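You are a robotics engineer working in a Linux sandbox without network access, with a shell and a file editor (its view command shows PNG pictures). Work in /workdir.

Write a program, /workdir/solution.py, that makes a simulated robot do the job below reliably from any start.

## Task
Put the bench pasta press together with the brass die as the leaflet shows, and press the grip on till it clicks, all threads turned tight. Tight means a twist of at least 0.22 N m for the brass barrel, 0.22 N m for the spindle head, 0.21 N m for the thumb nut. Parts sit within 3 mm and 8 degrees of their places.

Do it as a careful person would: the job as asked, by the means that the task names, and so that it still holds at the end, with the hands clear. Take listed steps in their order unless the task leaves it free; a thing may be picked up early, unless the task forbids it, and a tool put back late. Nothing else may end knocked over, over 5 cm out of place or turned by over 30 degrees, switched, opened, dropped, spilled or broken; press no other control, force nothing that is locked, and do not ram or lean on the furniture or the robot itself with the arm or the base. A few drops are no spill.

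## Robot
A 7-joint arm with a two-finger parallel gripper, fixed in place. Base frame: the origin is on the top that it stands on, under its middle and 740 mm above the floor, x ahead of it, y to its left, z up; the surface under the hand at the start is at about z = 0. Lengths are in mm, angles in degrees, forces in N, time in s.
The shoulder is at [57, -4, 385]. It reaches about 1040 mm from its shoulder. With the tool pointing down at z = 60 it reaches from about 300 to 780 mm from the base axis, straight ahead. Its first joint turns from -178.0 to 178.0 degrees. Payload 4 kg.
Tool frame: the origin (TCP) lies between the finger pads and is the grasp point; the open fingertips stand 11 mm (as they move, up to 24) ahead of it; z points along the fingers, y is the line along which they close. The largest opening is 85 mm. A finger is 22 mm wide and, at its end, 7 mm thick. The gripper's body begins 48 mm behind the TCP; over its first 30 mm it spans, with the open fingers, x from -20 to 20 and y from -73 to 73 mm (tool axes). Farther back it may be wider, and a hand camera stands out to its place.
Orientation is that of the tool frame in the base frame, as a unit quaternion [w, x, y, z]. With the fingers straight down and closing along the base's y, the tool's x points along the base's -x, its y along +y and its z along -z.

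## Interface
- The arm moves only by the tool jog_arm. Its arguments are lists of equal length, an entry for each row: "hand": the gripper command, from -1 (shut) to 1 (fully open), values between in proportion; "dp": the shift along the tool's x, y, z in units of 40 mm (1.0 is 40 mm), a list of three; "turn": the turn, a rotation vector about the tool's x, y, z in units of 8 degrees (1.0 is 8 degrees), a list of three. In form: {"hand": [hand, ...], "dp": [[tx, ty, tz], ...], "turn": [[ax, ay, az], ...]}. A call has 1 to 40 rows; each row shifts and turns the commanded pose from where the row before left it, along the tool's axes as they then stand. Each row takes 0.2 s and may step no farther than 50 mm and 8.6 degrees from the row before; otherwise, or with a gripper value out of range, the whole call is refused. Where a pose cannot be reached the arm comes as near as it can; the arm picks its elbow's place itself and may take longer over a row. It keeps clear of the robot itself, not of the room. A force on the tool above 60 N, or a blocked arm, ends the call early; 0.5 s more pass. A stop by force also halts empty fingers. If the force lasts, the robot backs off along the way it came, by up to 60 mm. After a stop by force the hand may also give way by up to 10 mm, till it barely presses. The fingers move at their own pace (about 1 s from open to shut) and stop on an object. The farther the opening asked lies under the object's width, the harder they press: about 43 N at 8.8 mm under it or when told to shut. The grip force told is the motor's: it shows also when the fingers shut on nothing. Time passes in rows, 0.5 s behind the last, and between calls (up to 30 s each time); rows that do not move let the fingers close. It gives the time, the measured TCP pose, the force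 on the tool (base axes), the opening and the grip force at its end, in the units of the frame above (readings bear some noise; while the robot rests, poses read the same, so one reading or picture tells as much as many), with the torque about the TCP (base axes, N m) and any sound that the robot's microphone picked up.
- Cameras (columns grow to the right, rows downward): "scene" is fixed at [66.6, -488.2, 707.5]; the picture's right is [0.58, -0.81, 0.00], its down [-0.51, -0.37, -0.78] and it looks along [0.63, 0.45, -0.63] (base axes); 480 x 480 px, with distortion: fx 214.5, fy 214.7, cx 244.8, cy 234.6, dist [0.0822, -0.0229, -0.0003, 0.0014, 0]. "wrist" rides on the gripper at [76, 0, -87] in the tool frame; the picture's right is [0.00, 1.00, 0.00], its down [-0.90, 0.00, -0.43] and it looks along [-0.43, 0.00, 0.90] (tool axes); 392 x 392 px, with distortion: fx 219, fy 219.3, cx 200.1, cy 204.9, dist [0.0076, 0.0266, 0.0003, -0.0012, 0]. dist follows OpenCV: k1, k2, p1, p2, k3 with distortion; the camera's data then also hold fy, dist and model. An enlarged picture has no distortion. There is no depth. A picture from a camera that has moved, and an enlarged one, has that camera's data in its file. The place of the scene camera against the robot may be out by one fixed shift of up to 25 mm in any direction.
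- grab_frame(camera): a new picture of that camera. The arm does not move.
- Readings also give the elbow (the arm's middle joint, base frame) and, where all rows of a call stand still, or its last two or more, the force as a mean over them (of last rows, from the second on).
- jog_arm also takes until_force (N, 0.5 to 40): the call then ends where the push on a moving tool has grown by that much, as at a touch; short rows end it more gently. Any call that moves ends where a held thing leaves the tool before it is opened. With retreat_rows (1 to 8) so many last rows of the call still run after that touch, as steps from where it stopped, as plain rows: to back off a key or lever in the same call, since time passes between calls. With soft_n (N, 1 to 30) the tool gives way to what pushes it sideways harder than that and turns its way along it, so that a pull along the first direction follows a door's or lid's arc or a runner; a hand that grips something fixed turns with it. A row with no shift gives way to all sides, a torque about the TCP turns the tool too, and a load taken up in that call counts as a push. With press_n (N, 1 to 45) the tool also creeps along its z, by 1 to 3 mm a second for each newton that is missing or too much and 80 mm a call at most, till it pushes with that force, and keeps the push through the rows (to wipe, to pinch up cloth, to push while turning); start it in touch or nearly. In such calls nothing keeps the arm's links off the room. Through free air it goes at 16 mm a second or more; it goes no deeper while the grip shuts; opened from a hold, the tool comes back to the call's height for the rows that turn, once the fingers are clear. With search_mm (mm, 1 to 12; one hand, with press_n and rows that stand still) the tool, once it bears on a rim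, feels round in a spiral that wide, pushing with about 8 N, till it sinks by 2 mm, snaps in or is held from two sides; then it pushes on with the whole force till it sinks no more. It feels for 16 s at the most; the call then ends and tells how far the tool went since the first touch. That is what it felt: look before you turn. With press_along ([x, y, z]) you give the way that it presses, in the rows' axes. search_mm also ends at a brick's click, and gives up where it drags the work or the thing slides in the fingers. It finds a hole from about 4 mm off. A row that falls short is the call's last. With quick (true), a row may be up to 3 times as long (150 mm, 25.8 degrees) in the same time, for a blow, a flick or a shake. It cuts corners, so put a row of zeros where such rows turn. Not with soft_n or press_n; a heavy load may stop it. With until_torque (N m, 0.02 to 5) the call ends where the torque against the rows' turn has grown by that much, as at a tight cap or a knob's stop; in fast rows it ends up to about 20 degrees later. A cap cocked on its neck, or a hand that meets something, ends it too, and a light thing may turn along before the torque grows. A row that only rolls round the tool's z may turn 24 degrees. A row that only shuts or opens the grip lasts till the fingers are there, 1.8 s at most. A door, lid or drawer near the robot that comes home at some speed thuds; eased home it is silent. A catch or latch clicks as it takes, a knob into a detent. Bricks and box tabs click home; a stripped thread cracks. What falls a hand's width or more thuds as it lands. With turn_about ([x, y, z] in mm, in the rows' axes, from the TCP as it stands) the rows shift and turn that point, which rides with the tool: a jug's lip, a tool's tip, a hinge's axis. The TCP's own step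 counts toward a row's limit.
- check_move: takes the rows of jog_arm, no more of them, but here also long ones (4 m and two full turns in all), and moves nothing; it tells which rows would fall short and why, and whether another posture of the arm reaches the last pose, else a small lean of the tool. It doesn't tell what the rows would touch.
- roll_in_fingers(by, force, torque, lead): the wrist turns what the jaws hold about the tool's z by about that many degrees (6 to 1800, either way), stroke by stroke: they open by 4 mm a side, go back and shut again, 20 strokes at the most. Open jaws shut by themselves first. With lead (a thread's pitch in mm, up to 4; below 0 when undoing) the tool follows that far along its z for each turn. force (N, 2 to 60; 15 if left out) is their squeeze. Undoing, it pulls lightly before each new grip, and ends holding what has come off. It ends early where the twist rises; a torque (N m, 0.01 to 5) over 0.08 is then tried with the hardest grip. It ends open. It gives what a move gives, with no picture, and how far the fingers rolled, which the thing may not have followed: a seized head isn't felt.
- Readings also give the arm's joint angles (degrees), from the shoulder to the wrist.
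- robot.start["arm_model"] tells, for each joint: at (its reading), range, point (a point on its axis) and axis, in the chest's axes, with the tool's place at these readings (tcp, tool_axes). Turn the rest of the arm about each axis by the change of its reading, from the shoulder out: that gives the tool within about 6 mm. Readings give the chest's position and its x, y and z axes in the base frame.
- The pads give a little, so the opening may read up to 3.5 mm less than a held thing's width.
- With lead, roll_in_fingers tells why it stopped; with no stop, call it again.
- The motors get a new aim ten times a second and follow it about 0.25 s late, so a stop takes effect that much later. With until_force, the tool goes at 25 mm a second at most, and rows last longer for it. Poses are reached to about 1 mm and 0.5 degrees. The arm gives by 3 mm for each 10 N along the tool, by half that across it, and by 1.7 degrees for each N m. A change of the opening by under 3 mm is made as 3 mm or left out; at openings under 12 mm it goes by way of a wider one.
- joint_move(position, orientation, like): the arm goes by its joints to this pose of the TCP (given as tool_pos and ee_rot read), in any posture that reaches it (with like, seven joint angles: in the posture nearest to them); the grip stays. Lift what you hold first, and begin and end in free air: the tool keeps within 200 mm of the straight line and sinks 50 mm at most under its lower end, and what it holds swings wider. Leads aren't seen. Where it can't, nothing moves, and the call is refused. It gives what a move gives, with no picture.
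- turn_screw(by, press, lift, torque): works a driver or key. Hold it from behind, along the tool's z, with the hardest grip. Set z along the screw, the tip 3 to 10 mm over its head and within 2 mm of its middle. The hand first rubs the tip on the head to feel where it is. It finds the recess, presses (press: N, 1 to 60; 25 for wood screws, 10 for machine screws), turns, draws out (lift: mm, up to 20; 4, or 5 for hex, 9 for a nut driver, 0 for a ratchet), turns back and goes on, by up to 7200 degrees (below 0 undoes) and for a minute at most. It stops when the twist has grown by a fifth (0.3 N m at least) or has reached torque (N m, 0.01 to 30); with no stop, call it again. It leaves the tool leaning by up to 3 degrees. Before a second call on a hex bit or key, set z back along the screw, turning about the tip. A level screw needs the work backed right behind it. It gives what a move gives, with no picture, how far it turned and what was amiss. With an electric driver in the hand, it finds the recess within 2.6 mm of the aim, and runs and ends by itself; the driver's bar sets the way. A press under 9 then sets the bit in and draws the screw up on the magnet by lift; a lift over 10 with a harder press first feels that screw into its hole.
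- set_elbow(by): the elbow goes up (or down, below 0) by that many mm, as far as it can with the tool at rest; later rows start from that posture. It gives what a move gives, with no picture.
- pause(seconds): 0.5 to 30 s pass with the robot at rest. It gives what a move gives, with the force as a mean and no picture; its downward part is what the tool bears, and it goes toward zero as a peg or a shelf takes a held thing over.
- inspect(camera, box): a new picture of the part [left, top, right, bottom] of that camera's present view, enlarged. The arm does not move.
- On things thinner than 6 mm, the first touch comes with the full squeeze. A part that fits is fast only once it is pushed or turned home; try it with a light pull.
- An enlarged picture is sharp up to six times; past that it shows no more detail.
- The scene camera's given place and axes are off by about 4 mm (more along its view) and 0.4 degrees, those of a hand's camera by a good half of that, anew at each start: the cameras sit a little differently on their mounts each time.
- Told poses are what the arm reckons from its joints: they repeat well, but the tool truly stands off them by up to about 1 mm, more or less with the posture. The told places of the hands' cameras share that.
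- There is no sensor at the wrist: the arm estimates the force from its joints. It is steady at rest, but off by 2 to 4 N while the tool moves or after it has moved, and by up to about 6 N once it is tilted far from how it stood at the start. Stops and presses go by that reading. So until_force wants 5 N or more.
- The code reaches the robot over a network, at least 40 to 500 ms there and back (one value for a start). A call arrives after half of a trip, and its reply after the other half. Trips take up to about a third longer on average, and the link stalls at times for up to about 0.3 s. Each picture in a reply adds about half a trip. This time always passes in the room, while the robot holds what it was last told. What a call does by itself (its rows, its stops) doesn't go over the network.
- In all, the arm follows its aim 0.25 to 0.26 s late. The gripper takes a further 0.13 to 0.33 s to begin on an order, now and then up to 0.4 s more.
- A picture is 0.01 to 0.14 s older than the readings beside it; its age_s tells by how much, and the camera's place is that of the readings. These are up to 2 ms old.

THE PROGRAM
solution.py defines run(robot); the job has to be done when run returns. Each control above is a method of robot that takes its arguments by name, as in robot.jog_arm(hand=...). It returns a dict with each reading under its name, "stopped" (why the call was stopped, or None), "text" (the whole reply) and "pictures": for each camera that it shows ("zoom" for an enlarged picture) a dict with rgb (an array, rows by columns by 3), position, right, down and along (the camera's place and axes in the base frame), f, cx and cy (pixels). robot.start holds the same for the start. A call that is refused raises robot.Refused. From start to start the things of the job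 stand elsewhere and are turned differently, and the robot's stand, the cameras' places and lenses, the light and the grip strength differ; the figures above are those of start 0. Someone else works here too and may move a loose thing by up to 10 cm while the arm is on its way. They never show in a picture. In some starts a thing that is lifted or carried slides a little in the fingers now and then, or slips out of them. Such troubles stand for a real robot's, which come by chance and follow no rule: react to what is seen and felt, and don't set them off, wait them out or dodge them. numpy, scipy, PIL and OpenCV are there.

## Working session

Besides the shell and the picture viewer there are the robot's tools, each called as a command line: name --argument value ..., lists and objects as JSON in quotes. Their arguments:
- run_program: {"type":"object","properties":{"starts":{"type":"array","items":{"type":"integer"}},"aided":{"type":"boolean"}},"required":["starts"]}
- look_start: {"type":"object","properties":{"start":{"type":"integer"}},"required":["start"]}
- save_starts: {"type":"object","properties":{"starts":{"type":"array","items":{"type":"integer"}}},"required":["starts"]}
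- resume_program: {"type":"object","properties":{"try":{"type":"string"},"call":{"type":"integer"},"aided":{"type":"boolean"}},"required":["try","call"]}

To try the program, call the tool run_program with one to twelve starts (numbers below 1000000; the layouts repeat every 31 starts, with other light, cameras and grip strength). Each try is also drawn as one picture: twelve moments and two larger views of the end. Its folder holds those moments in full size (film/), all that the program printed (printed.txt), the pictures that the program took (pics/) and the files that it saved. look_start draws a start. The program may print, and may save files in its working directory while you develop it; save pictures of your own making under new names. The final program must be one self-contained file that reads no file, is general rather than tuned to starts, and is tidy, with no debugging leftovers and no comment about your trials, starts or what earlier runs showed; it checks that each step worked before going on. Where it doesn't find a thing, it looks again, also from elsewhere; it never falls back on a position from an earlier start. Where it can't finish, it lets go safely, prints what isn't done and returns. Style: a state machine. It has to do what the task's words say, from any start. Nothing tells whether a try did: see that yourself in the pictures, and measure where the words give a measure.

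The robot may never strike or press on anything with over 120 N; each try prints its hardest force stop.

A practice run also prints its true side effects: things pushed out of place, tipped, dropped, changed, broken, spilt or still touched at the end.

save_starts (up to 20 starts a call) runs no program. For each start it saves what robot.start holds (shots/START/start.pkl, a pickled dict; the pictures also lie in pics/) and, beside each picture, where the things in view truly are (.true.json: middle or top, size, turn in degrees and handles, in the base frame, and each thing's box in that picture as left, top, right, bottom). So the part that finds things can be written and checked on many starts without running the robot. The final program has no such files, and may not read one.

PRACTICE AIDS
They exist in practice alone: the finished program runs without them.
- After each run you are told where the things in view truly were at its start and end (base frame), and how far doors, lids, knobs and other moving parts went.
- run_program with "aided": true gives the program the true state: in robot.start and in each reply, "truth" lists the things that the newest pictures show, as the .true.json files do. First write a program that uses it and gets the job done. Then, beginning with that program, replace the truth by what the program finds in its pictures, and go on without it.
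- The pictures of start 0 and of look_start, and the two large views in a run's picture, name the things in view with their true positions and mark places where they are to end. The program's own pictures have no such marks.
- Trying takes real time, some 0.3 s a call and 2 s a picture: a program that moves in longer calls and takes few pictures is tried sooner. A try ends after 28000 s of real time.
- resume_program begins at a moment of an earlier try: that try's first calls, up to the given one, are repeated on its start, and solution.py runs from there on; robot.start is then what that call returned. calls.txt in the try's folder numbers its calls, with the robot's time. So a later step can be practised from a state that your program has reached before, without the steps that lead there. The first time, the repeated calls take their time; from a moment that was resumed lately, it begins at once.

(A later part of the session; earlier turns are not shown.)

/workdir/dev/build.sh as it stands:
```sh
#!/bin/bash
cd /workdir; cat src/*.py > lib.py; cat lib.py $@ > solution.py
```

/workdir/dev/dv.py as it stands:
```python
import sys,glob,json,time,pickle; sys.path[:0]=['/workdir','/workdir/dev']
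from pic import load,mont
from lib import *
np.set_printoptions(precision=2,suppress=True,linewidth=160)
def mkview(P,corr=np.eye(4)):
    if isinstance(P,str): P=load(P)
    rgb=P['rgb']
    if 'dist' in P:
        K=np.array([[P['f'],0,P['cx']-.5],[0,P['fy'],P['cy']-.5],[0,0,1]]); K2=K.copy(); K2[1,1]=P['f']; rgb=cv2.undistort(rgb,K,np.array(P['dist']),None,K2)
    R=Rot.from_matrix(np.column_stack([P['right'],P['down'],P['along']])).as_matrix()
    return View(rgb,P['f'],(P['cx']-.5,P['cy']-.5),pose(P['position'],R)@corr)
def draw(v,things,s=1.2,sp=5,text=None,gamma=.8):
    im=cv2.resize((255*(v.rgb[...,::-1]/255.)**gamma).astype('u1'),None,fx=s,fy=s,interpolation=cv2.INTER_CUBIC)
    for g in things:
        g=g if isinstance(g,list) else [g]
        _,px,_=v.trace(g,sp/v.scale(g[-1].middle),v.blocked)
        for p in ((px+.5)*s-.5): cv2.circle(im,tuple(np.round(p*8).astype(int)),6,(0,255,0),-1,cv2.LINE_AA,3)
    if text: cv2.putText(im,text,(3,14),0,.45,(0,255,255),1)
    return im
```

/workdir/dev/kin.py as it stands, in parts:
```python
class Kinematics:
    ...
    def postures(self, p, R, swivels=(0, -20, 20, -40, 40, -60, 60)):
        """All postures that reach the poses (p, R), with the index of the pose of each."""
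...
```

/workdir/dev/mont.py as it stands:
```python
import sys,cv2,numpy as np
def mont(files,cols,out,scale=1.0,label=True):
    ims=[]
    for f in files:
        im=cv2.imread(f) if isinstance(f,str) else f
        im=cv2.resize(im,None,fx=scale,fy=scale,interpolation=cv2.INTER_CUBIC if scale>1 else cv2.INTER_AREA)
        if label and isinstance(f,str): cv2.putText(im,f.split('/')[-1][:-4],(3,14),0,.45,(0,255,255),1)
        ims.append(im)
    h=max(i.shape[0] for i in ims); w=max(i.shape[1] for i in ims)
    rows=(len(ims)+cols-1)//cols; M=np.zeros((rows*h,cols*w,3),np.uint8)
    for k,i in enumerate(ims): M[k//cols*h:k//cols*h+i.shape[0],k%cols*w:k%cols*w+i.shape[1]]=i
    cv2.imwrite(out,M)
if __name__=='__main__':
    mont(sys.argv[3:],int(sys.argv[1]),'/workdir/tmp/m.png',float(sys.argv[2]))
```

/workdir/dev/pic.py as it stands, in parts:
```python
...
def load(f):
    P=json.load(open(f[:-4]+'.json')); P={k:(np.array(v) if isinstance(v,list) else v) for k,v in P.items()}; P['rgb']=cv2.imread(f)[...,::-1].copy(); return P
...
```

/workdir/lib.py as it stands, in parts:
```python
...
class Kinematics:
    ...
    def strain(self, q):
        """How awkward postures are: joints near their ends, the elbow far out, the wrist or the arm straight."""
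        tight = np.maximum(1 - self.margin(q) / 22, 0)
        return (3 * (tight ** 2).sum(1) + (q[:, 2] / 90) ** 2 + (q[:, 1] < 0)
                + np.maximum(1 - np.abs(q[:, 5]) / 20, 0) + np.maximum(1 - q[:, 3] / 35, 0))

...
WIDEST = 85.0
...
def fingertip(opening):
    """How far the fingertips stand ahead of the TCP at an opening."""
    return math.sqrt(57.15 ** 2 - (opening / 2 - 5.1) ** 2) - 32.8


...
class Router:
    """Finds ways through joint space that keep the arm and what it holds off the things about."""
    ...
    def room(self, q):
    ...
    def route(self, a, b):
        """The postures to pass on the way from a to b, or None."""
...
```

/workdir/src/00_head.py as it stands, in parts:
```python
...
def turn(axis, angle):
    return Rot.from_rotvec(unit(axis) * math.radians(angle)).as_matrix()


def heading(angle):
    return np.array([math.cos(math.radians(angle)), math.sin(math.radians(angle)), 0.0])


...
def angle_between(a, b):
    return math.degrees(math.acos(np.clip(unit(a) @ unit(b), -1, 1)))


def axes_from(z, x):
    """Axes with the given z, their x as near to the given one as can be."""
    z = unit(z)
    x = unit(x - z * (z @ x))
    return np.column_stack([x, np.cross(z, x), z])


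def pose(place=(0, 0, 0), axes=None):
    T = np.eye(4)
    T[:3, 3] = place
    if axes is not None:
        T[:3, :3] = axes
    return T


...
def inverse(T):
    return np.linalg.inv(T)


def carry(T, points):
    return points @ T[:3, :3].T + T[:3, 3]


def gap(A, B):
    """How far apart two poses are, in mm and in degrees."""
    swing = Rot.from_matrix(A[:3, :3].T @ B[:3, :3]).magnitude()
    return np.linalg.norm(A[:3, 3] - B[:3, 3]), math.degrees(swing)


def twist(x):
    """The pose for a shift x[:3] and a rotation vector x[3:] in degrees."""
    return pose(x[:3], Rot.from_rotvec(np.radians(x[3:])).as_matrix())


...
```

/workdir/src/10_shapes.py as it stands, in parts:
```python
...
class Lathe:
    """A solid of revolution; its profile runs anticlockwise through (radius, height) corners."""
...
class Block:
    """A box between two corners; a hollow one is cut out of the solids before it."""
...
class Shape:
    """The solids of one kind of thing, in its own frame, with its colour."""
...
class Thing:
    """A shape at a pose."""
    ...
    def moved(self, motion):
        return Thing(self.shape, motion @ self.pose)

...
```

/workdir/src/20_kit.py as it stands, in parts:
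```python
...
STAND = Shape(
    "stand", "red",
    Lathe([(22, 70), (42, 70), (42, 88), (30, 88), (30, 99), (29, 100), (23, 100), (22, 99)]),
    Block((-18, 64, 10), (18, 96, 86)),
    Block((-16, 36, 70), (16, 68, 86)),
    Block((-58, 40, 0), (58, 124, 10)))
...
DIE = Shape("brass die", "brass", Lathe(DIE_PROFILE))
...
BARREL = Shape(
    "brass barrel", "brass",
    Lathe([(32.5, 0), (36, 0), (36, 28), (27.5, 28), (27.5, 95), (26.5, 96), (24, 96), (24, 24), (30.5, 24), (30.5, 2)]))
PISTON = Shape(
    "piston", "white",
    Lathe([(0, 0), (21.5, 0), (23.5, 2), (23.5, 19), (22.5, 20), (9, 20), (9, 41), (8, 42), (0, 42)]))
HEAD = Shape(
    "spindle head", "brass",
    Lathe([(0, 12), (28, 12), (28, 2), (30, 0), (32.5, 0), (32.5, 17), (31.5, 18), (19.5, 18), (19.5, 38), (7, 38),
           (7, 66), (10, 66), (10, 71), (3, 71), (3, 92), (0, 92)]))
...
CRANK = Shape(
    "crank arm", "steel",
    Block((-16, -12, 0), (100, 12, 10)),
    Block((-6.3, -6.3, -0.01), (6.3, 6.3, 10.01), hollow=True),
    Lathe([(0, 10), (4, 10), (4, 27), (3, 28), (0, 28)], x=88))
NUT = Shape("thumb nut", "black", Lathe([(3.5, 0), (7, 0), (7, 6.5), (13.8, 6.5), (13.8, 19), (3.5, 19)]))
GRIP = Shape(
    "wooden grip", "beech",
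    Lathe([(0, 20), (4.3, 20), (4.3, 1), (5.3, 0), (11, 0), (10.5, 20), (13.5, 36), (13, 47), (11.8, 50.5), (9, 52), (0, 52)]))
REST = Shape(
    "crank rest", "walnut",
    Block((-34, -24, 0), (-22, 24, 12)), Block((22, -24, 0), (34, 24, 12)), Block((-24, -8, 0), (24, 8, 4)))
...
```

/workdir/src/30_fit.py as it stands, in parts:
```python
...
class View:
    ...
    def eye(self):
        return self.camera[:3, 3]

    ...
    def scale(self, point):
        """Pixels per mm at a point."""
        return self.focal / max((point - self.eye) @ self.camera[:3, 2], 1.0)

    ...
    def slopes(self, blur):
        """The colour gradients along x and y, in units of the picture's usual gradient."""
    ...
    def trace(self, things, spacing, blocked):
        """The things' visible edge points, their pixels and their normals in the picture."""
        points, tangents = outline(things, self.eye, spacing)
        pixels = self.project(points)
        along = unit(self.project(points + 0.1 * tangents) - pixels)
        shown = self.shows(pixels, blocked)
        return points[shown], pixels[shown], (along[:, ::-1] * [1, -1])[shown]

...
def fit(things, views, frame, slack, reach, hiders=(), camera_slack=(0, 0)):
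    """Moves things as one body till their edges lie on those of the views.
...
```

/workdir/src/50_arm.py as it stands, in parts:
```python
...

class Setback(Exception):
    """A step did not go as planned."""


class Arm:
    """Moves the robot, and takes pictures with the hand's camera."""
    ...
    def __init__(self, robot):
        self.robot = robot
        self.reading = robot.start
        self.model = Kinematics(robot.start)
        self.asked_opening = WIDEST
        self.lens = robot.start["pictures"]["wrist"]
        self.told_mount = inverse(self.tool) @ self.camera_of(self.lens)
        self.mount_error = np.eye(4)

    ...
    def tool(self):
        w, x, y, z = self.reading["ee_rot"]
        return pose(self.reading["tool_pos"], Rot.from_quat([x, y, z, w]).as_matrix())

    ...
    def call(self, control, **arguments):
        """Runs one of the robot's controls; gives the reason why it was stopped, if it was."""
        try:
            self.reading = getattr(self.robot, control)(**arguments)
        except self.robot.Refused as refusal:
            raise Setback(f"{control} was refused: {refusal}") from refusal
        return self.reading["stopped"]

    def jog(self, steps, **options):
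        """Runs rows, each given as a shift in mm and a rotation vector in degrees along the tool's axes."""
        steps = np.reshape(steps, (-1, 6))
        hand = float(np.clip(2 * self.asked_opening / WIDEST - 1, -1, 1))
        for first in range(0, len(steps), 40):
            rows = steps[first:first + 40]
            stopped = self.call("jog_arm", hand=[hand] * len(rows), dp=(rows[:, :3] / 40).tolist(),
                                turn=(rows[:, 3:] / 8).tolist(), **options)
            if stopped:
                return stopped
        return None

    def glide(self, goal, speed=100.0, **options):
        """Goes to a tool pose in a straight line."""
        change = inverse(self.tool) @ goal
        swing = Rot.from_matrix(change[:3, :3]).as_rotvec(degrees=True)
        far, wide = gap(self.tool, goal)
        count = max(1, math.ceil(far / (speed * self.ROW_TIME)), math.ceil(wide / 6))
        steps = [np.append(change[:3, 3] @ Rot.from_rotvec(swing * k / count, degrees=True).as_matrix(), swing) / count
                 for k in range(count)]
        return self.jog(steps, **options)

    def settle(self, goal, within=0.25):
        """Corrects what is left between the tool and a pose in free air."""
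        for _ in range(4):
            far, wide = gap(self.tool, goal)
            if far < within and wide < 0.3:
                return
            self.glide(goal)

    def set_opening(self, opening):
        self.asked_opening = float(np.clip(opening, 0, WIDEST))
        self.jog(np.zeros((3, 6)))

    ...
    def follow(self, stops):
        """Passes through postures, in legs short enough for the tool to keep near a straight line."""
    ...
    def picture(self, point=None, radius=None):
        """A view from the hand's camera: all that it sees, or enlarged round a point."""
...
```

```bash
cd /workdir
cat > dev/meas3.py <<'EOF'
from meas2 import *
def ax(az,tilt): return axes_from(heading(az)*math.sin(math.radians(tilt))+Z*math.cos(math.radians(tilt)),heading(az+90))
def at(s,c,R): return Thing(s,pose(np.array(c)-R@s.middle,R))
I=np.eye(3); corr=np.load('tmp/corr.npy')
W=[Thing(STAND,pose([389.5,299.9,0])),at(DIE,[282,270,9],I),at(PISTON,[148,403,21],I),at(NUT,[641,144,9.5],I),at(CRANK,[541,183,14],turn(Z,-12)),at(BARREL,[354,92,29],ax(-157,97)),at(HEAD,[495,321,19],ax(62,111)),at(GRIP,[750,199,13],ax(-35,86)),at(REST,[608,217,6],turn(Z,8))]
def views(n): return [mkview(f,corr) for f,l in zip(F,L) if l.startswith(f'VIEW {n} ')]
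def perview(t,V,reach=.8):
    return [t.moved(fit([t],[v],pose(t.middle),[.5,.5,.5,.05,.05,.05],reach).motion) for v in V]
def energy(shape,ts,V):
    e=0
    for t,v in zip(ts,V):
        p,px,n=v.trace([Thing(shape,t.pose)],3/v.scale(t.middle),v.blocked)
        dx,dy=(cv2.remap(d,px[None].astype('f4'),None,cv2.INTER_CUBIC)[0] for d in v.slopes(1.0))
        g=np.linalg.norm(dx*n[:,:1]+dy*n[:,1:],axis=1); e+=(np.sqrt(g)-1.6).sum()
    return e
def tune(n,make,P,rounds=2):
    V=views(n); t=W[n]
    for rd in range(rounds):
        t=Thing(make(**P),t.pose); r=fit([t],V,pose(t.middle),[3,3,3,0,0,3] if n not in(5,6,7) else [3]*6,2.5 if rd==0 else 1); t=t.moved(r.motion); ts=perview(t,V)
        for k in P:
            cand=P[k]+(np.arange(-3,3.1,.3) if rd==0 else np.arange(-.5,.51,.1)); cand=cand[cand>0.05]
            e=[energy(make(**{**P,k:c}),ts,V) for c in cand]; P[k]=round(float(cand[np.argmax(e)]),2)
    t=Thing(make(**P),t.pose); ts=perview(t,V)
    low=carry(t.pose,t.shape.corners)[:,2].min()
    print(t.shape.name,round(r.score,2),P,t.middle,round(angle_between(t.axis,Z),1),'low',round(low,2),flush=True)
    return [draw(v,[x],1.0) for v,x in zip(V,ts)][-5:]
S=lambda name,*s:Shape(name,'',*s)
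J={0:(lambda R,h0,h1,r,ri,c,cw,c0,c1,ch,pw,p0,p1,ph:S('stand',Lathe([(ri,h0),(R,h0),(R,h1),(r,h1),(r,99),(r-1,100),(ri+c,100),(ri,100-c)]),Block((-cw,c0,ph),(cw,c1,ch)),Block((-16,36,70),(16,68,ch)),Block((-pw,p0,0),(pw,p1,ph))),dict(R=42,h0=70,h1=88,r=30,ri=22,c=1,cw=18,c0=64,c1=96,ch=86,pw=58,p0=40,p1=124,ph=10)),
1:(lambda a,b,c,h,R,k:S('die',Lathe([(0,0),(a,0),(b,c),(b,h),(R,h),(R,18-k),(R-k,18),(0,18)])),dict(a=19.5,b=21.5,c=2.5,h=6,R=26.5,k=1)),
2:(lambda a,R,c,h,k,r,k2,H:S('piston',Lathe([(0,0),(a,0),(R,c),(R,h-k),(R-k,h),(r,h),(r,H-k2),(r-k2,H),(0,H)])),dict(a=21.5,R=23.5,c=2,h=20,k=1,r=9,k2=1,H=42)),
3:(lambda ri,r,h,R,H:S('nut',Lathe([(ri,0),(r,0),(r,h),(R,h),(R,H),(ri,H)])),dict(ri=3.5,r=7,h=6.5,R=13.8,H=19)),
4:(lambda a,b,w,h,s,x,r,H:S('crank',Block((-a,-w,0),(b,w,h)),Block((-s,-s,-.01),(s,s,h+.01),True),Lathe([(0,h),(r,h),(r,H-1),(r-1,H),(0,H)],x=x)),dict(a=16,b=100,w=12,h=10,s=6.3,x=88,r=4,H=28)),
5:(lambda a,R,h,r,H,ri,hi,rc,k:S('barrel',Lathe([(a,0),(R,0),(R,h),(r,h),(r,H-1),(r-1,H),(ri,H),(ri,hi),(rc,hi),(rc,k)])),dict(a=32.5,R=36,h=28,r=27.5,H=96,ri=24,hi=22,rc=30.5,k=2)),
6:(lambda hi,ri,k,a,R,h,k2,b,hb,c0,c1,rc,H:S('head',Lathe([(0,hi),(ri,hi),(ri,k),(a,0),(R,0),(R,h-k2),(R-k2,h),(b,h),(b,hb),(7,hb),(7,c0),(rc,c0),(rc,c1),(3,c1),(3,H),(0,H)])),dict(hi=12,ri=28,k=2,a=30,R=32.5,h=18,k2=1,b=19.5,hb=38,c0=66,c1=71,rc=10,H=92)),
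7:(lambda ri,a,r0,r1,h1,r2,h2,r3,h3,r4,r5,H:S('grip',Lathe([(0,20),(ri,20),(ri,1),(a,0),(r0,0),(r1,h1),(r2,h2),(r3,h3),(r4,50.5),(r5,H),(0,H)])),dict(ri=4.3,a=5.3,r0=11,r1=10.5,h1=20,r2=13.5,h2=36,r3=13,h3=47,r4=11.8,r5=9,H=52)),
8:(lambda a,b,w,h,m,k:S('rest',Block((-b,-w,0),(-a,w,h)),Block((a,-w,0),(b,w,h)),Block((-a-1,-m,0),(a+1,m,k))),dict(a=23,b=34,w=24,h=12,m=8,k=4))}
if __name__=='__main__':
    for n in map(int,sys.argv[1:]):
        mont(tune(n,*J[n]),5,f'tmp/tune{n}.png')
EOF
export OMP_NUM_THREADS=1; (python3 dev/meas3.py 0 1 2 3 8 &  python3 dev/meas3.py 4 5 6 7; wait); python3 dev/mont.py 1 0.9 tmp/tune{5,6,7}.png
```

```text
crank 0.88 {'a': 15.8, 'b': 100.0, 'w': 11.8, 'h': 10.0, 's': 6.1, 'x': 88.2, 'r': 4.0, 'H': 27.9} [540.74 182.84  13.73] 0.0 low -0.22
barrel 0.58 {'a': 32.7, 'R': 35.7, 'h': 25.3, 'r': 27.2, 'H': 96.3, 'ri': 26.6, 'hi': 25.5, 'rc': 31.2, 'k': 1.6} [352.84  91.48  32.57] 97.3 low -0.01
head 0.5 {'hi': 12.0, 'ri': 28.3, 'k': 1.6, 'a': 29.6, 'R': 32.3, 'h': 17.3, 'k2': 1.5, 'b': 19.8, 'hb': 37.4, 'c0': 65.6, 'c1': 70.4, 'rc': 10.5, 'H': 91.3} [493.92 320.04  19.05] 111.5 low -0.4
grip 0.84 {'ri': 4.3, 'a': 5.6, 'r0': 11.0, 'r1': 11.1, 'h1': 20.0, 'r2': 13.5, 'h2': 36.0, 'r3': 12.9, 'h3': 47.0, 'r4': 11.3, 'r5': 9.0, 'H': 52.0} [749.31 199.1   12.15] 86.1 low -0.43
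stand 0.75 {'R': 42.0, 'h0': 70.4, 'h1': 87.7, 'r': 30.3, 'ri': 22.0, 'c': 1.0, 'cw': 16.2, 'c0': 62.8, 'c1': 94.6, 'ch': 85.0, 'pw': 59.5, 'p0': 40.6, 'p1': 124.0, 'ph': 9.9} [389.29 341.22  50.02] 0.0 low 0.02
die 0.95 {'a': 20.3, 'b': 23.1, 'c': 2.4, 'h': 6.4, 'R': 26.5, 'k': 1.0} [281.49 269.79   8.77] 0.0 low -0.23
piston 0.79 {'a': 21.5, 'R': 23.4, 'c': 1.9, 'h': 20.0, 'k': 1.0, 'r': 9.1, 'k2': 0.8, 'H': 42.1} [147.01 402.43  20.86] 0.0 low -0.19
nut 0.71 {'ri': 3.4, 'r': 6.8, 'h': 7.1, 'R': 13.7, 'H': 19.0} [640.62 143.99   9.23] 0.0 low -0.27
rest 0.67 {'a': 22.3, 'b': 34.0, 'w': 23.9, 'h': 11.9, 'm': 7.7, 'k': 3.8} [607.21 216.75   5.4 ] 0.0 low -0.55/workdir/lib.py:113: RuntimeWarning: invalid value encountered in divide
  share = np.clip(offset @ step / (step @ step), 0, 1)
```

View /workdir/tmp/m.png

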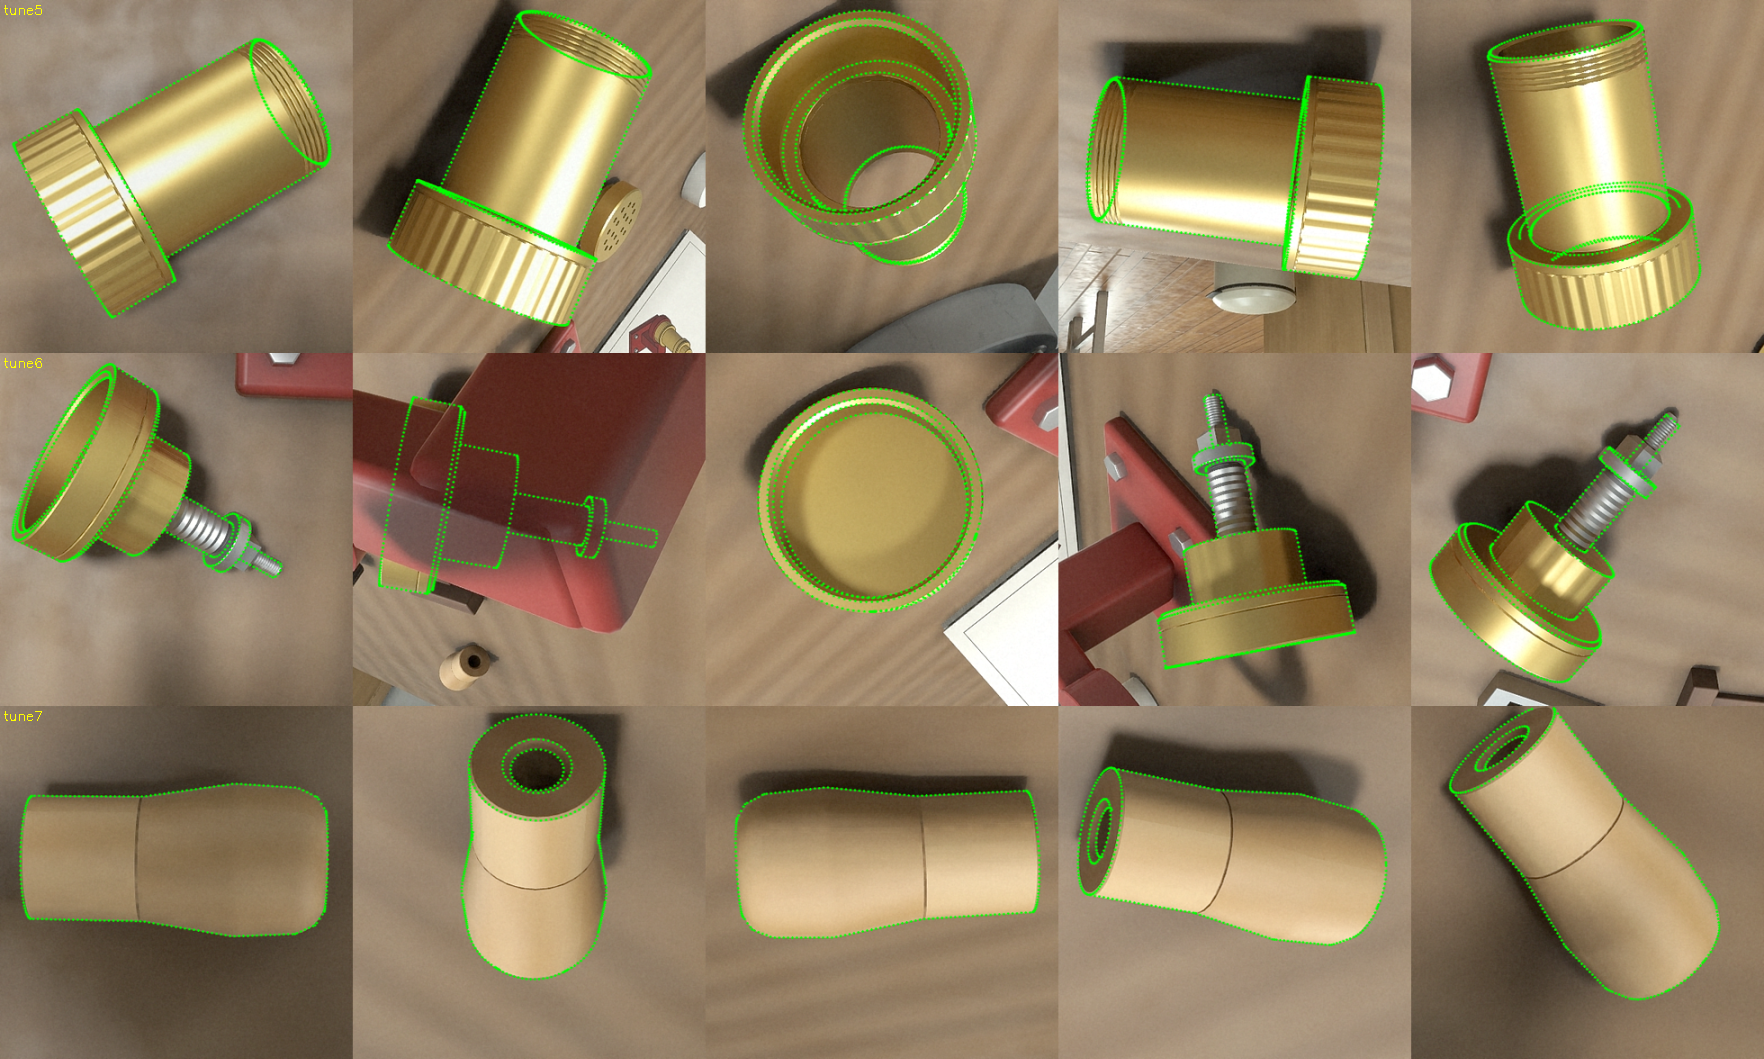

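```bash
cd /workdir
cat > src/20_kit.py <<'EOF'
# ---------------------------------------------------------------- the kit
# Each part's z points up as it is mounted, from its underside.

RING = Lathe([(22, 70), (42, 70), (42, 88), (30.2, 88), (30.2, 99), (29, 100), (23, 100), (22, 99)])
STAND = Shape(
    "stand", "red", RING,
    Block((-16.5, 63, 10), (16.5, 95, 85)), Block((-16, 36, 70), (16, 68, 85)), Block((-60, 40, 0), (60, 124, 10)))
DIE_PROFILE = [(0, 0), (19.6, 0), (21.7, 2.4), (21.7, 6), (26.5, 6), (26.5, 17), (25.5, 18), (0, 18)]
DIE = Shape("brass die", "brass", Lathe(DIE_PROFILE))
SPARE_DIE = Shape("blue die", "blue", Lathe(DIE_PROFILE))
BARREL = Shape("brass barrel", "brass", Lathe([
    (32.7, 0), (35.8, 0), (35.8, 28), (27.4, 28), (27.4, 95), (26.4, 96), (24.2, 96), (24.2, 24), (31, 24), (31, 1.6)]))
PISTON = Shape("piston", "white", Lathe([
    (0, 0), (21.5, 0), (23.5, 2), (23.5, 19), (22.5, 20), (9, 20), (9, 41.2), (8.2, 42), (0, 42)]))
HEAD = Shape("spindle head", "brass", Lathe([
    (0, 12), (28.2, 12), (28.2, 1.6), (29.7, 0), (32.4, 0), (32.4, 16), (31, 17.5), (19.8, 17.5), (19.8, 37.6),
    (7, 37.6), (7, 66), (10.5, 66), (10.5, 70.7), (3, 70.7), (3, 91.7), (0, 91.7)]))
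SQUARE = Shape("spindle's square", "steel", Block((-5.8, -5.8, 70.7), (5.8, 5.8, 79)))
CRANK_THROW = 88.0
CRANK = Shape(
    "crank arm", "steel",
    Block((-16, -12, 0), (100, 12, 10)), Block((-6.2, -6.2, -0.01), (6.2, 6.2, 10.01), hollow=True),
    Lathe([(0, 10), (4, 10), (4, 27), (3, 28), (0, 28)], x=CRANK_THROW))
NUT = Shape("thumb nut", "black", Lathe([(3.4, 0), (6.9, 0), (6.9, 7), (13.8, 7), (13.8, 19), (3.4, 19)]))
GRIP = Shape("wooden grip", "beech", Lathe([
    (0, 20), (4.3, 20), (4.3, 1), (5.6, 0), (11, 0), (11.1, 20), (13.5, 36), (12.9, 47), (11.3, 50.5), (9, 52), (0, 52)]))
REST = Shape(
    "crank rest", "walnut",
    Block((-34, -24, 0), (-22, 24, 12)), Block((22, -24, 0), (34, 24, 12)), Block((-24, -8, 0), (24, 8, 4)))
LEAFLET = Shape("leaflet", "white", Block((-210, 0, 0), (210, 2, 327)))
LEAFLET_LEAN = 36
ROBOT_MOUNT = Shape(
    "robot's mount", "black",
    Block((-112, -135, 0), (112, 210, 102)), Block((-100, 130, 0), (-30, 200, 1100)), Block((10, -50, 0), (110, 50, 330)))


EOF
python3 - <<'EOF'
s=open('/workdir/src/50_arm.py').read()
s=s.replace('''        self.asked_opening = WIDEST
        self.lens''','''        self.asked_opening = WIDEST
        self.aim = self.tool
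        self.lens''')
s=s.replace('''        return self.reading["stopped"]

    def jog''','''        if DEBUG: print('>>',control,{k:v for k,v in arguments.items() if k not in('hand','dp','turn','like','position','orientation')},self.reading['t'],self.reading['tool_pos'],self.reading['wrist_force'],self.reading['torque'],self.reading['opening'],self.reading['grip_force'],{k:v for k,v in self.reading.items() if k not in KNOWN and v is not None},[l for l in self.reading['text'].split('\\n') if l.split(':')[0] not in self.reading])
        return self.reading["stopped"]

    def jog''')
a=s.index('    def jog('); b=s.index('    def set_opening')
s=s[:a]+'''    def jog(self, steps, **options):
        """Runs rows, each given as a shift in mm and a rotation vector in degrees along the tool's axes."""
        steps = np.reshape(steps, (-1, 6))
        hand = float(np.clip(2 * self.asked_opening / WIDEST - 1, -1, 1))
        for first in range(0, len(steps), 40):
            rows = steps[first:first + 40]
            stopped = self.call("jog_arm", hand=[hand] * len(rows), dp=(rows[:, :3] / 40).tolist(),
                                turn=(rows[:, 3:] / 8).tolist(), **options)
            if stopped or "press_n" in options:
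                self.aim = self.tool
            else:
                for row in rows:
                    self.aim = self.aim @ twist(row)
            if stopped:
                return stopped
        return None

    def glide(self, goal, speed=100.0, **options):
        """Goes to a tool pose in a straight line."""
        change = inverse(self.aim) @ goal
        swing = Rot.from_matrix(change[:3, :3]).as_rotvec(degrees=True)
        far, wide = gap(self.aim, goal)
        count = max(1, math.ceil(far / (speed * self.ROW_TIME)), math.ceil(wide / 6))
        steps = [np.append(change[:3, 3] @ Rot.from_rotvec(swing * k / count, degrees=True).as_matrix(), swing) / count
                 for k in range(count)]
        return self.jog(steps, **options)

'''+s[b:]
s=s.replace('''        if stopped:
            raise Setback(f"the arm was stopped on its way''','''        self.aim = self.tool if stopped else goal
        if stopped:
            raise Setback(f"the arm was stopped on its way''')
s=s.replace('class Setback','''DEBUG=True
KNOWN=('text','t','tool_pos','ee_rot','wrist_force','torque','opening','grip_force','joint angles','elbow',"joints allow a turn about the tool's z of",'chest position','chest axes','truth','pictures')
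class Setback''')
open('/workdir/src/50_arm.py','w').write(s)
EOF
cat > dev/t_common.py <<'EOF'
np.set_printoptions(precision=2,suppress=True,linewidth=200)
def ax(az,tilt): return axes_from(heading(az)*math.sin(math.radians(tilt))+Z*math.cos(math.radians(tilt)),heading(az+90))
def at(s,c,R): return Thing(s,pose(np.array(c)-R@s.middle,R))
I3=np.eye(3)
class X1:
    def __init__(s,robot):
        s.a=Arm(robot)
        s.W={t.shape:t for t in [Thing(STAND,pose([389.4,300,0])),at(DIE,[282,270,9],I3),at(PISTON,[148,403,21],I3),at(NUT,[641,144,9.5],I3),at(CRANK,[541,183,14],turn(Z,-12)),at(BARREL,[353,91.5,32.6],ax(-157,97.3)),at(HEAD,[494,320,19.3],ax(62,111.5)),at(GRIP,[749.5,199,12.5],ax(-35,86)),at(REST,[608,217,6],turn(Z,8)),
           at(LEAFLET,[370,574,133],turn(Z,-4)@turn(X,-36)),Thing(ROBOT_MOUNT,np.eye(4))]}
        s.held=None
    def go(s,goals,need=5):
        a=s.a; goals=np.array(goals).reshape(-1,4,4)
        q,i=a.model.postures(goals); r=Router(a.model,list(s.W.values()),a.opening,s.held)
        ok=r.room(q)>need; q,i=q[ok],i[ok]
        for k in np.argsort(a.model.strain(q)+np.abs(q-a.joints).max(1)/200)[:4]:
            st=r.route(a.joints,q[k])
            if st:
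                try: a.follow(st)
                except Setback as e: print('REFUSED',e); continue
                return i[k]
        raise Setback('no way')
    def calibrate(s):
        a=s.a; V=[]; st=s.W[STAND]
        for h,yaws in ((340,(60,240)),(170,(240,120,0))):
            for yaw in yaws:
                s.go(pose(st.place+Z*h,axes_from(-Z,heading(yaw+170)))); V.append(a.picture(st.place+Z*95,55 if h<200 else 70))
        r=fit([st],V,pose(st.place+Z*90),[5,5,0,0,0,2],4,camera_slack=(3,.4)); a.mount_error=r.camera; s.W[STAND]=st.moved(r.motion)
        print('CAL',r.score,r.camera.round(5).tolist(),s.W[STAND].place)
    def pick(s,shape,G,w,opening):
        a=s.a; t=s.W[shape]; a.set_opening(opening)
        G=np.array(G).reshape(-1,4,4); k=s.go(t.pose@G@pose(-Z*60)); G=G[k]
        v=a.picture(t.middle,shape.radius*1.2); r=fit([t],[v],pose(t.middle),[4,4,.3,0,0,5],2.5); t=t.moved(r.motion); print('seen',shape.name,r.score,t.middle)
        a.glide(t.pose@G@pose(-Z*25)); a.glide(t.pose@G,25,until_force=10); a.set_opening(w-12); del s.W[shape]
        s.held=t.moved(inverse(a.tool)); a.glide(pose(Z*40)@a.aim); s.inhand()
    def inhand(s,v=None):
        a=s.a; t=s.held.moved(a.tool); v=v or a.picture(t.middle,t.shape.radius*1.3)
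        r=fit([t],[v],pose(t.middle,a.tool[:3,:3]),[3,1,3,1,4,2],2); t=t.moved(r.motion); s.held=t.moved(inverse(a.tool)); print('inhand',round(r.score,2),s.held.place,s.held.axis*57.3); return t
def hold(h,pitch,bite,w,roll=0):
    R=turn(Z,roll)@turn(Y,pitch)@axes_from(-Z,-X)
    return pose(Z*h-R[:,2]*(fingertip(w)-bite),R)
def standup(x,shape,h,pitch,bite,w,spot):
    a=x.a; t=x.W[shape]; t.pose[:3,:3]=axes_from(t.axis,Z)
    x.pick(shape,[hold(h,pitch,bite,w)],w,min(85,w+24))
    goals=[pose(spot,turn(Z,k))@inverse(x.held.pose) for k in range(0,360,15)]
    k=x.go([pose(Z*30)@g for g in goals]); t=x.inhand()
    goal=pose(spot,axes_from(Z,t.pose[:3,0]))@inverse(x.held.pose)
    a.glide(pose(Z*8)@goal); a.glide(pose(-Z*5)@goal,10,until_force=6); print('set at',x.held.moved(a.tool).place)
    a.set_opening(min(85,w+24)); a.glide(a.aim@pose(-Z*70)); x.W[shape]=Thing(shape,pose(spot)); x.held=None
def hover(x,stack,top,gapz=15,yaws=range(0,360,30)):
    a=x.a
    k=x.go([pose(top+Z*gapz,turn(Z,k))@inverse(x.held.pose) for k in yaws],-2)
    v=a.picture(top+Z*(gapz/2+x.held.shape.height/4),max(45,x.held.shape.radius*1.3)); t=x.inhand(v)
    r=fit(stack,[v],pose(top),[2,2,.7,0,0,0],1.5,hiders=[t]); top2=carry(r.motion,top); print('target',round(r.score,2),top2,top2-top)
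    return pose(top2,axes_from(Z,t.pose[:3,0]))@inverse(x.held.pose)
EOF
cat > dev/t_m1.py <<'EOF'
def run(robot):
    x=X1(robot); a=x.a; x.calibrate(); c=x.W[STAND].place; st=[x.W[STAND]]
    x.pick(DIE,[hold(12,0,8,53,r) for r in range(0,360,30)],53,77)
    g=hover(x,st,c+Z*100); a.glide(pose(Z*4)@g); a.glide(pose(-Z*12)@g,10,until_force=6); print('die at',x.held.moved(a.tool).place-c)
    a.jog(np.zeros((3,6)),press_n=6); print('die at',x.held.moved(a.tool).place-c)
    a.set_opening(70); x.held=None; a.glide(pose(Z*60)@a.aim); a.picture(c+Z*100,55); x.W[DIE]=Thing(DIE,pose(c+Z*94)); st.append(x.W[DIE])
    standup(x,BARREL,66,50,14,55,np.array([480,20,0.]))
    x.pick(BARREL,[hold(82,0,14,55,r) for r in range(0,360,30)],55,80)
    g=hover(x,st,c+Z*112); a.glide(pose(Z*4)@g); a.glide(pose(-Z*30)@g,10,until_force=6); print('barrel at',x.held.moved(a.tool).place-c)
    a.jog(np.zeros((3,6)),press_n=6); print('barrel at',x.held.moved(a.tool).place-c)
    a.picture(c+Z*120,70)
    a.call('roll_in_fingers',by=360,force=30,torque=.4,lead=2); a.picture(c+Z*120,70)
EOF
dev/build.sh dev/t_common.py dev/t_m1.py
```

```text
(no output)
```

run_program --starts '[1]' --aided true

```text
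start 1: the program crashed; ended at 52 s after 30 calls; force stops 0; side effects: none; picture: runs/010_start1/film.png
truly, at the start (base frame, mm): brass die middle [282.0, 270.0, 9.0], turned -134.0 degrees; piston middle [148.0, 403.0, 21.0], turned -80.0 degrees; crank arm middle [541.0, 183.0, 14.0], turned -12.0 degrees; brass barrel middle [354.0, 92.0, 33.0], turned -157.0 degrees; spindle head middle [495.0, 321.0, 19.0], turned 27.0 degrees; thumb nut middle [641.0, 144.0, 10.0], turned -93.0 degrees; wooden grip middle [750.0, 199.0, 13.0], turned 145.0 degrees; leaflet middle [370.0, 574.0, 133.0], turned -4.0 degrees; blue die middle [120.0, 210.0, 9.0], turned 0.0 degrees
truly, at the end (base frame, mm): brass die middle [389.0, 300.0, 103.0], turned -165.0 degrees; piston middle [148.0, 403.0, 21.0], turned -80.0 degrees; crank arm middle [541.0, 183.0, 14.0], turned -12.0 degrees; brass barrel middle [354.0, 92.0, 33.0], turned -157.0 degrees; spindle head middle [495.0, 321.0, 19.0], turned 27.0 degrees; thumb nut middle [641.0, 144.0, 10.0], turned -93.0 degrees; wooden grip middle [750.0, 199.0, 13.0], turned 145.0 degrees; leaflet middle [370.0, 574.0, 133.0], turned -4.0 degrees; crank rest middle [608.0, 217.0, 6.0], turned 8.0 degrees; blue die middle [120.0, 210.0, 9.0], turned 0.0 degrees
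.1] [-0.03, 0.07, 0.05] 77.3 0.0 {} []
>> jog_arm {} 38.0 [281.9, 269.9, 24.0] [-1.5, -0.2, 0.6] [0.17, -0.13, 0.04] 52.3 35.7 {'mean force': [-1.33, 0.28, 0.35]} []
>> jog_arm {} 39.0 [281.7, 269.1, 64.3] [1.2, 0.7, -1.9] [0.05, 0.19, -0.05] 52.3 36.1 {} []
inhand 0.98 [-0.25 -0.63 24.32] [ -0.01  -0.2  -57.3 ]
>> joint_move {} 41.1 [282.1, 268.9, 174.6] [1.5, 0.1, -4.2] [0.25, 0.32, 0.0] 52.3 35.6 {} []
>> joint_move {} 42.6 [389.6, 300.4, 139.2] [-2.0, 0.1, -2.7] [0.16, -0.26, 0.15] 52.3 35.8 {} []
inhand 0.88 [-0.39 -1.01 24.08] [  0.02  -0.23 -57.3 ]
target 0.67 [389.16 299.06 100.38] [ 0.2  -0.53  0.38]
>> jog_arm {} 43.6 [388.7, 300.7, 128.1] [-0.2, -0.1, -3.6] [0.05, 0.05, 0.2] 52.3 35.5 {} []
>> jog_arm {'until_force': 6} 45.6 [389.2, 300.2, 120.5] [0.6, -0.4, -2.2] [0.31, 0.08, 0.12] 52.3 36.0 {'stopped': "stopped in row 7: the force on the tool changed by as much as was asked; the commanded pose now lies on the row's line, as far along as the tool got", 'stopped in row 7': "the force on the tool changed by as much as was asked; the commanded pose now lies on the row's line, as far along as the tool got"} []
die at [ 0.12 -0.48 96.42]
>> jog_arm {'press_n': 6} 46.8 [389.3, 300.4, 120.4] [-0.8, -1.7, 4.0] [0.27, 0.14, 0.15] 52.3 35.9 {'mean force': [-0.88, -1.7, 3.75]} []
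die at [ 0.22 -0.28 96.32]
>> jog_arm {} 48.7 [389.3, 300.3, 120.5] [0.0, -0.4, 0.5] [0.32, 0.04, 0.11] 70.8 0.0 {'mean force': [-0.15, -0.41, 0.02]} []
>> jog_arm {} 49.9 [389.6, 300.8, 178.5] [1.3, 1.6, -0.4] [-0.23, 0.41, -0.1] 70.8 0.2 {} []
>> jog_arm {} 51.6 [389.4, 300.4, 177.7] [0.3, 2.2, 0.6] [-0.34, 0.32, -0.12] 78.7 0.0 {'mean force': [0.48, 1.78, 0.71]} []
Traceback (most recent call last):
  File "solution.py", line 831, in run
    standup(x,BARREL,66,50,14,55,np.array([480,20,0.]))
    ~~~~~~~^^^^^^^^^^^^^^^^^^^^^^^^^^^^^^^^^^^^^^^^^^^^
  File "solution.py", line 813, in standup
    x.pick(shape,[hold(h,pitch,bite,w)],w,min(85,w+24))
    ~~~~~~^^^^^^^^^^^^^^^^^^^^^^^^^^^^^^^^^^^^^^^^^^^^^
  File "solution.py", line 801, in pick
    G=np.array(G).reshape(-1,4,4); k=s.go(t.pose@G@pose(-Z*60)); G=G[k]
                                     ~~~~^^^^^^^^^^^^^^^^^^^^^^
  File "solution.py", line 791, in go
    raise Setback('no way')
<run_path>.Setback: no way
```

```bash
cd /workdir; d=$(ls -d runs/* | tail -1); echo $d; grep -v '>> joint_move' $d/printed.txt | cut -c1-420 | head -36
```

```text
runs/010_start1
CAL 0.6580512338667573 [[1.0, -0.00191, -0.00112, -1.14951], [0.00191, 0.99999, 0.0039, 2.53944], [0.00111, -0.0039, 0.99999, 2.02554], [0.0, 0.0, 0.0, 1.0]] [388.96 299.59   0.  ]
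>> jog_arm {} 30.2 [389.4, 299.6, 169.9] [0.8, 0.1, -0.3] [0.13, 0.22, 0.04] 77.3 0.1 {'mean force': [0.79, 0.14, -0.31]} []
seen brass die 0.9346997124860354 [281.73 269.48   9.02]
>> jog_arm {} 34.3 [281.1, 269.0, 49.3] [-1.4, 0.2, -0.8] [-0.12, -0.26, 0.06] 77.3 0.1 {} []
>> jog_arm {'until_force': 10} 36.0 [281.5, 268.8, 24.0] [-0.3, 0.9, -0.1] [-0.03, 0.07, 0.05] 77.3 0.0 {} []
>> jog_arm {} 38.0 [281.9, 269.9, 24.0] [-1.5, -0.2, 0.6] [0.17, -0.13, 0.04] 52.3 35.7 {'mean force': [-1.33, 0.28, 0.35]} []
>> jog_arm {} 39.0 [281.7, 269.1, 64.3] [1.2, 0.7, -1.9] [0.05, 0.19, -0.05] 52.3 36.1 {} []
inhand 0.98 [-0.25 -0.63 24.32] [ -0.01  -0.2  -57.3 ]
inhand 0.88 [-0.39 -1.01 24.08] [  0.02  -0.23 -57.3 ]
target 0.67 [389.16 299.06 100.38] [ 0.2  -0.53  0.38]
>> jog_arm {} 43.6 [388.7, 300.7, 128.1] [-0.2, -0.1, -3.6] [0.05, 0.05, 0.2] 52.3 35.5 {} []
>> jog_arm {'until_force': 6} 45.6 [389.2, 300.2, 120.5] [0.6, -0.4, -2.2] [0.31, 0.08, 0.12] 52.3 36.0 {'stopped': "stopped in row 7: the force on the tool changed by as much as was asked; the commanded pose now lies on the row's line, as far along as the tool got", 'stopped in row 7': "the force on the tool changed by as much as was asked; the commanded pose now lies on the row's line, as far along as the tool got"
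die at [ 0.12 -0.48 96.42]
>> jog_arm {'press_n': 6} 46.8 [389.3, 300.4, 120.4] [-0.8, -1.7, 4.0] [0.27, 0.14, 0.15] 52.3 35.9 {'mean force': [-0.88, -1.7, 3.75]} []
die at [ 0.22 -0.28 96.32]
>> jog_arm {} 48.7 [389.3, 300.3, 120.5] [0.0, -0.4, 0.5] [0.32, 0.04, 0.11] 70.8 0.0 {'mean force': [-0.15, -0.41, 0.02]} []
>> jog_arm {} 49.9 [389.6, 300.8, 178.5] [1.3, 1.6, -0.4] [-0.23, 0.41, -0.1] 70.8 0.2 {} []
>> jog_arm {} 51.6 [389.4, 300.4, 177.7] [0.3, 2.2, 0.6] [-0.34, 0.32, -0.12] 78.7 0.0 {'mean force': [0.48, 1.78, 0.71]} []
Traceback (most recent call last):
  File "solution.py", line 831, in run
    standup(x,BARREL,66,50,14,55,np.array([480,20,0.]))
    ~~~~~~~^^^^^^^^^^^^^^^^^^^^^^^^^^^^^^^^^^^^^^^^^^^^
  File "solution.py", line 813, in standup
    x.pick(shape,[hold(h,pitch,bite,w)],w,min(85,w+24))
    ~~~~~~^^^^^^^^^^^^^^^^^^^^^^^^^^^^^^^^^^^^^^^^^^^^^
  File "solution.py", line 801, in pick
    G=np.array(G).reshape(-1,4,4); k=s.go(t.pose@G@pose(-Z*60)); G=G[k]
                                     ~~~~^^^^^^^^^^^^^^^^^^^^^^
  File "solution.py", line 791, in go
    raise Setback('no way')
<run_path>.Setback: no way
```

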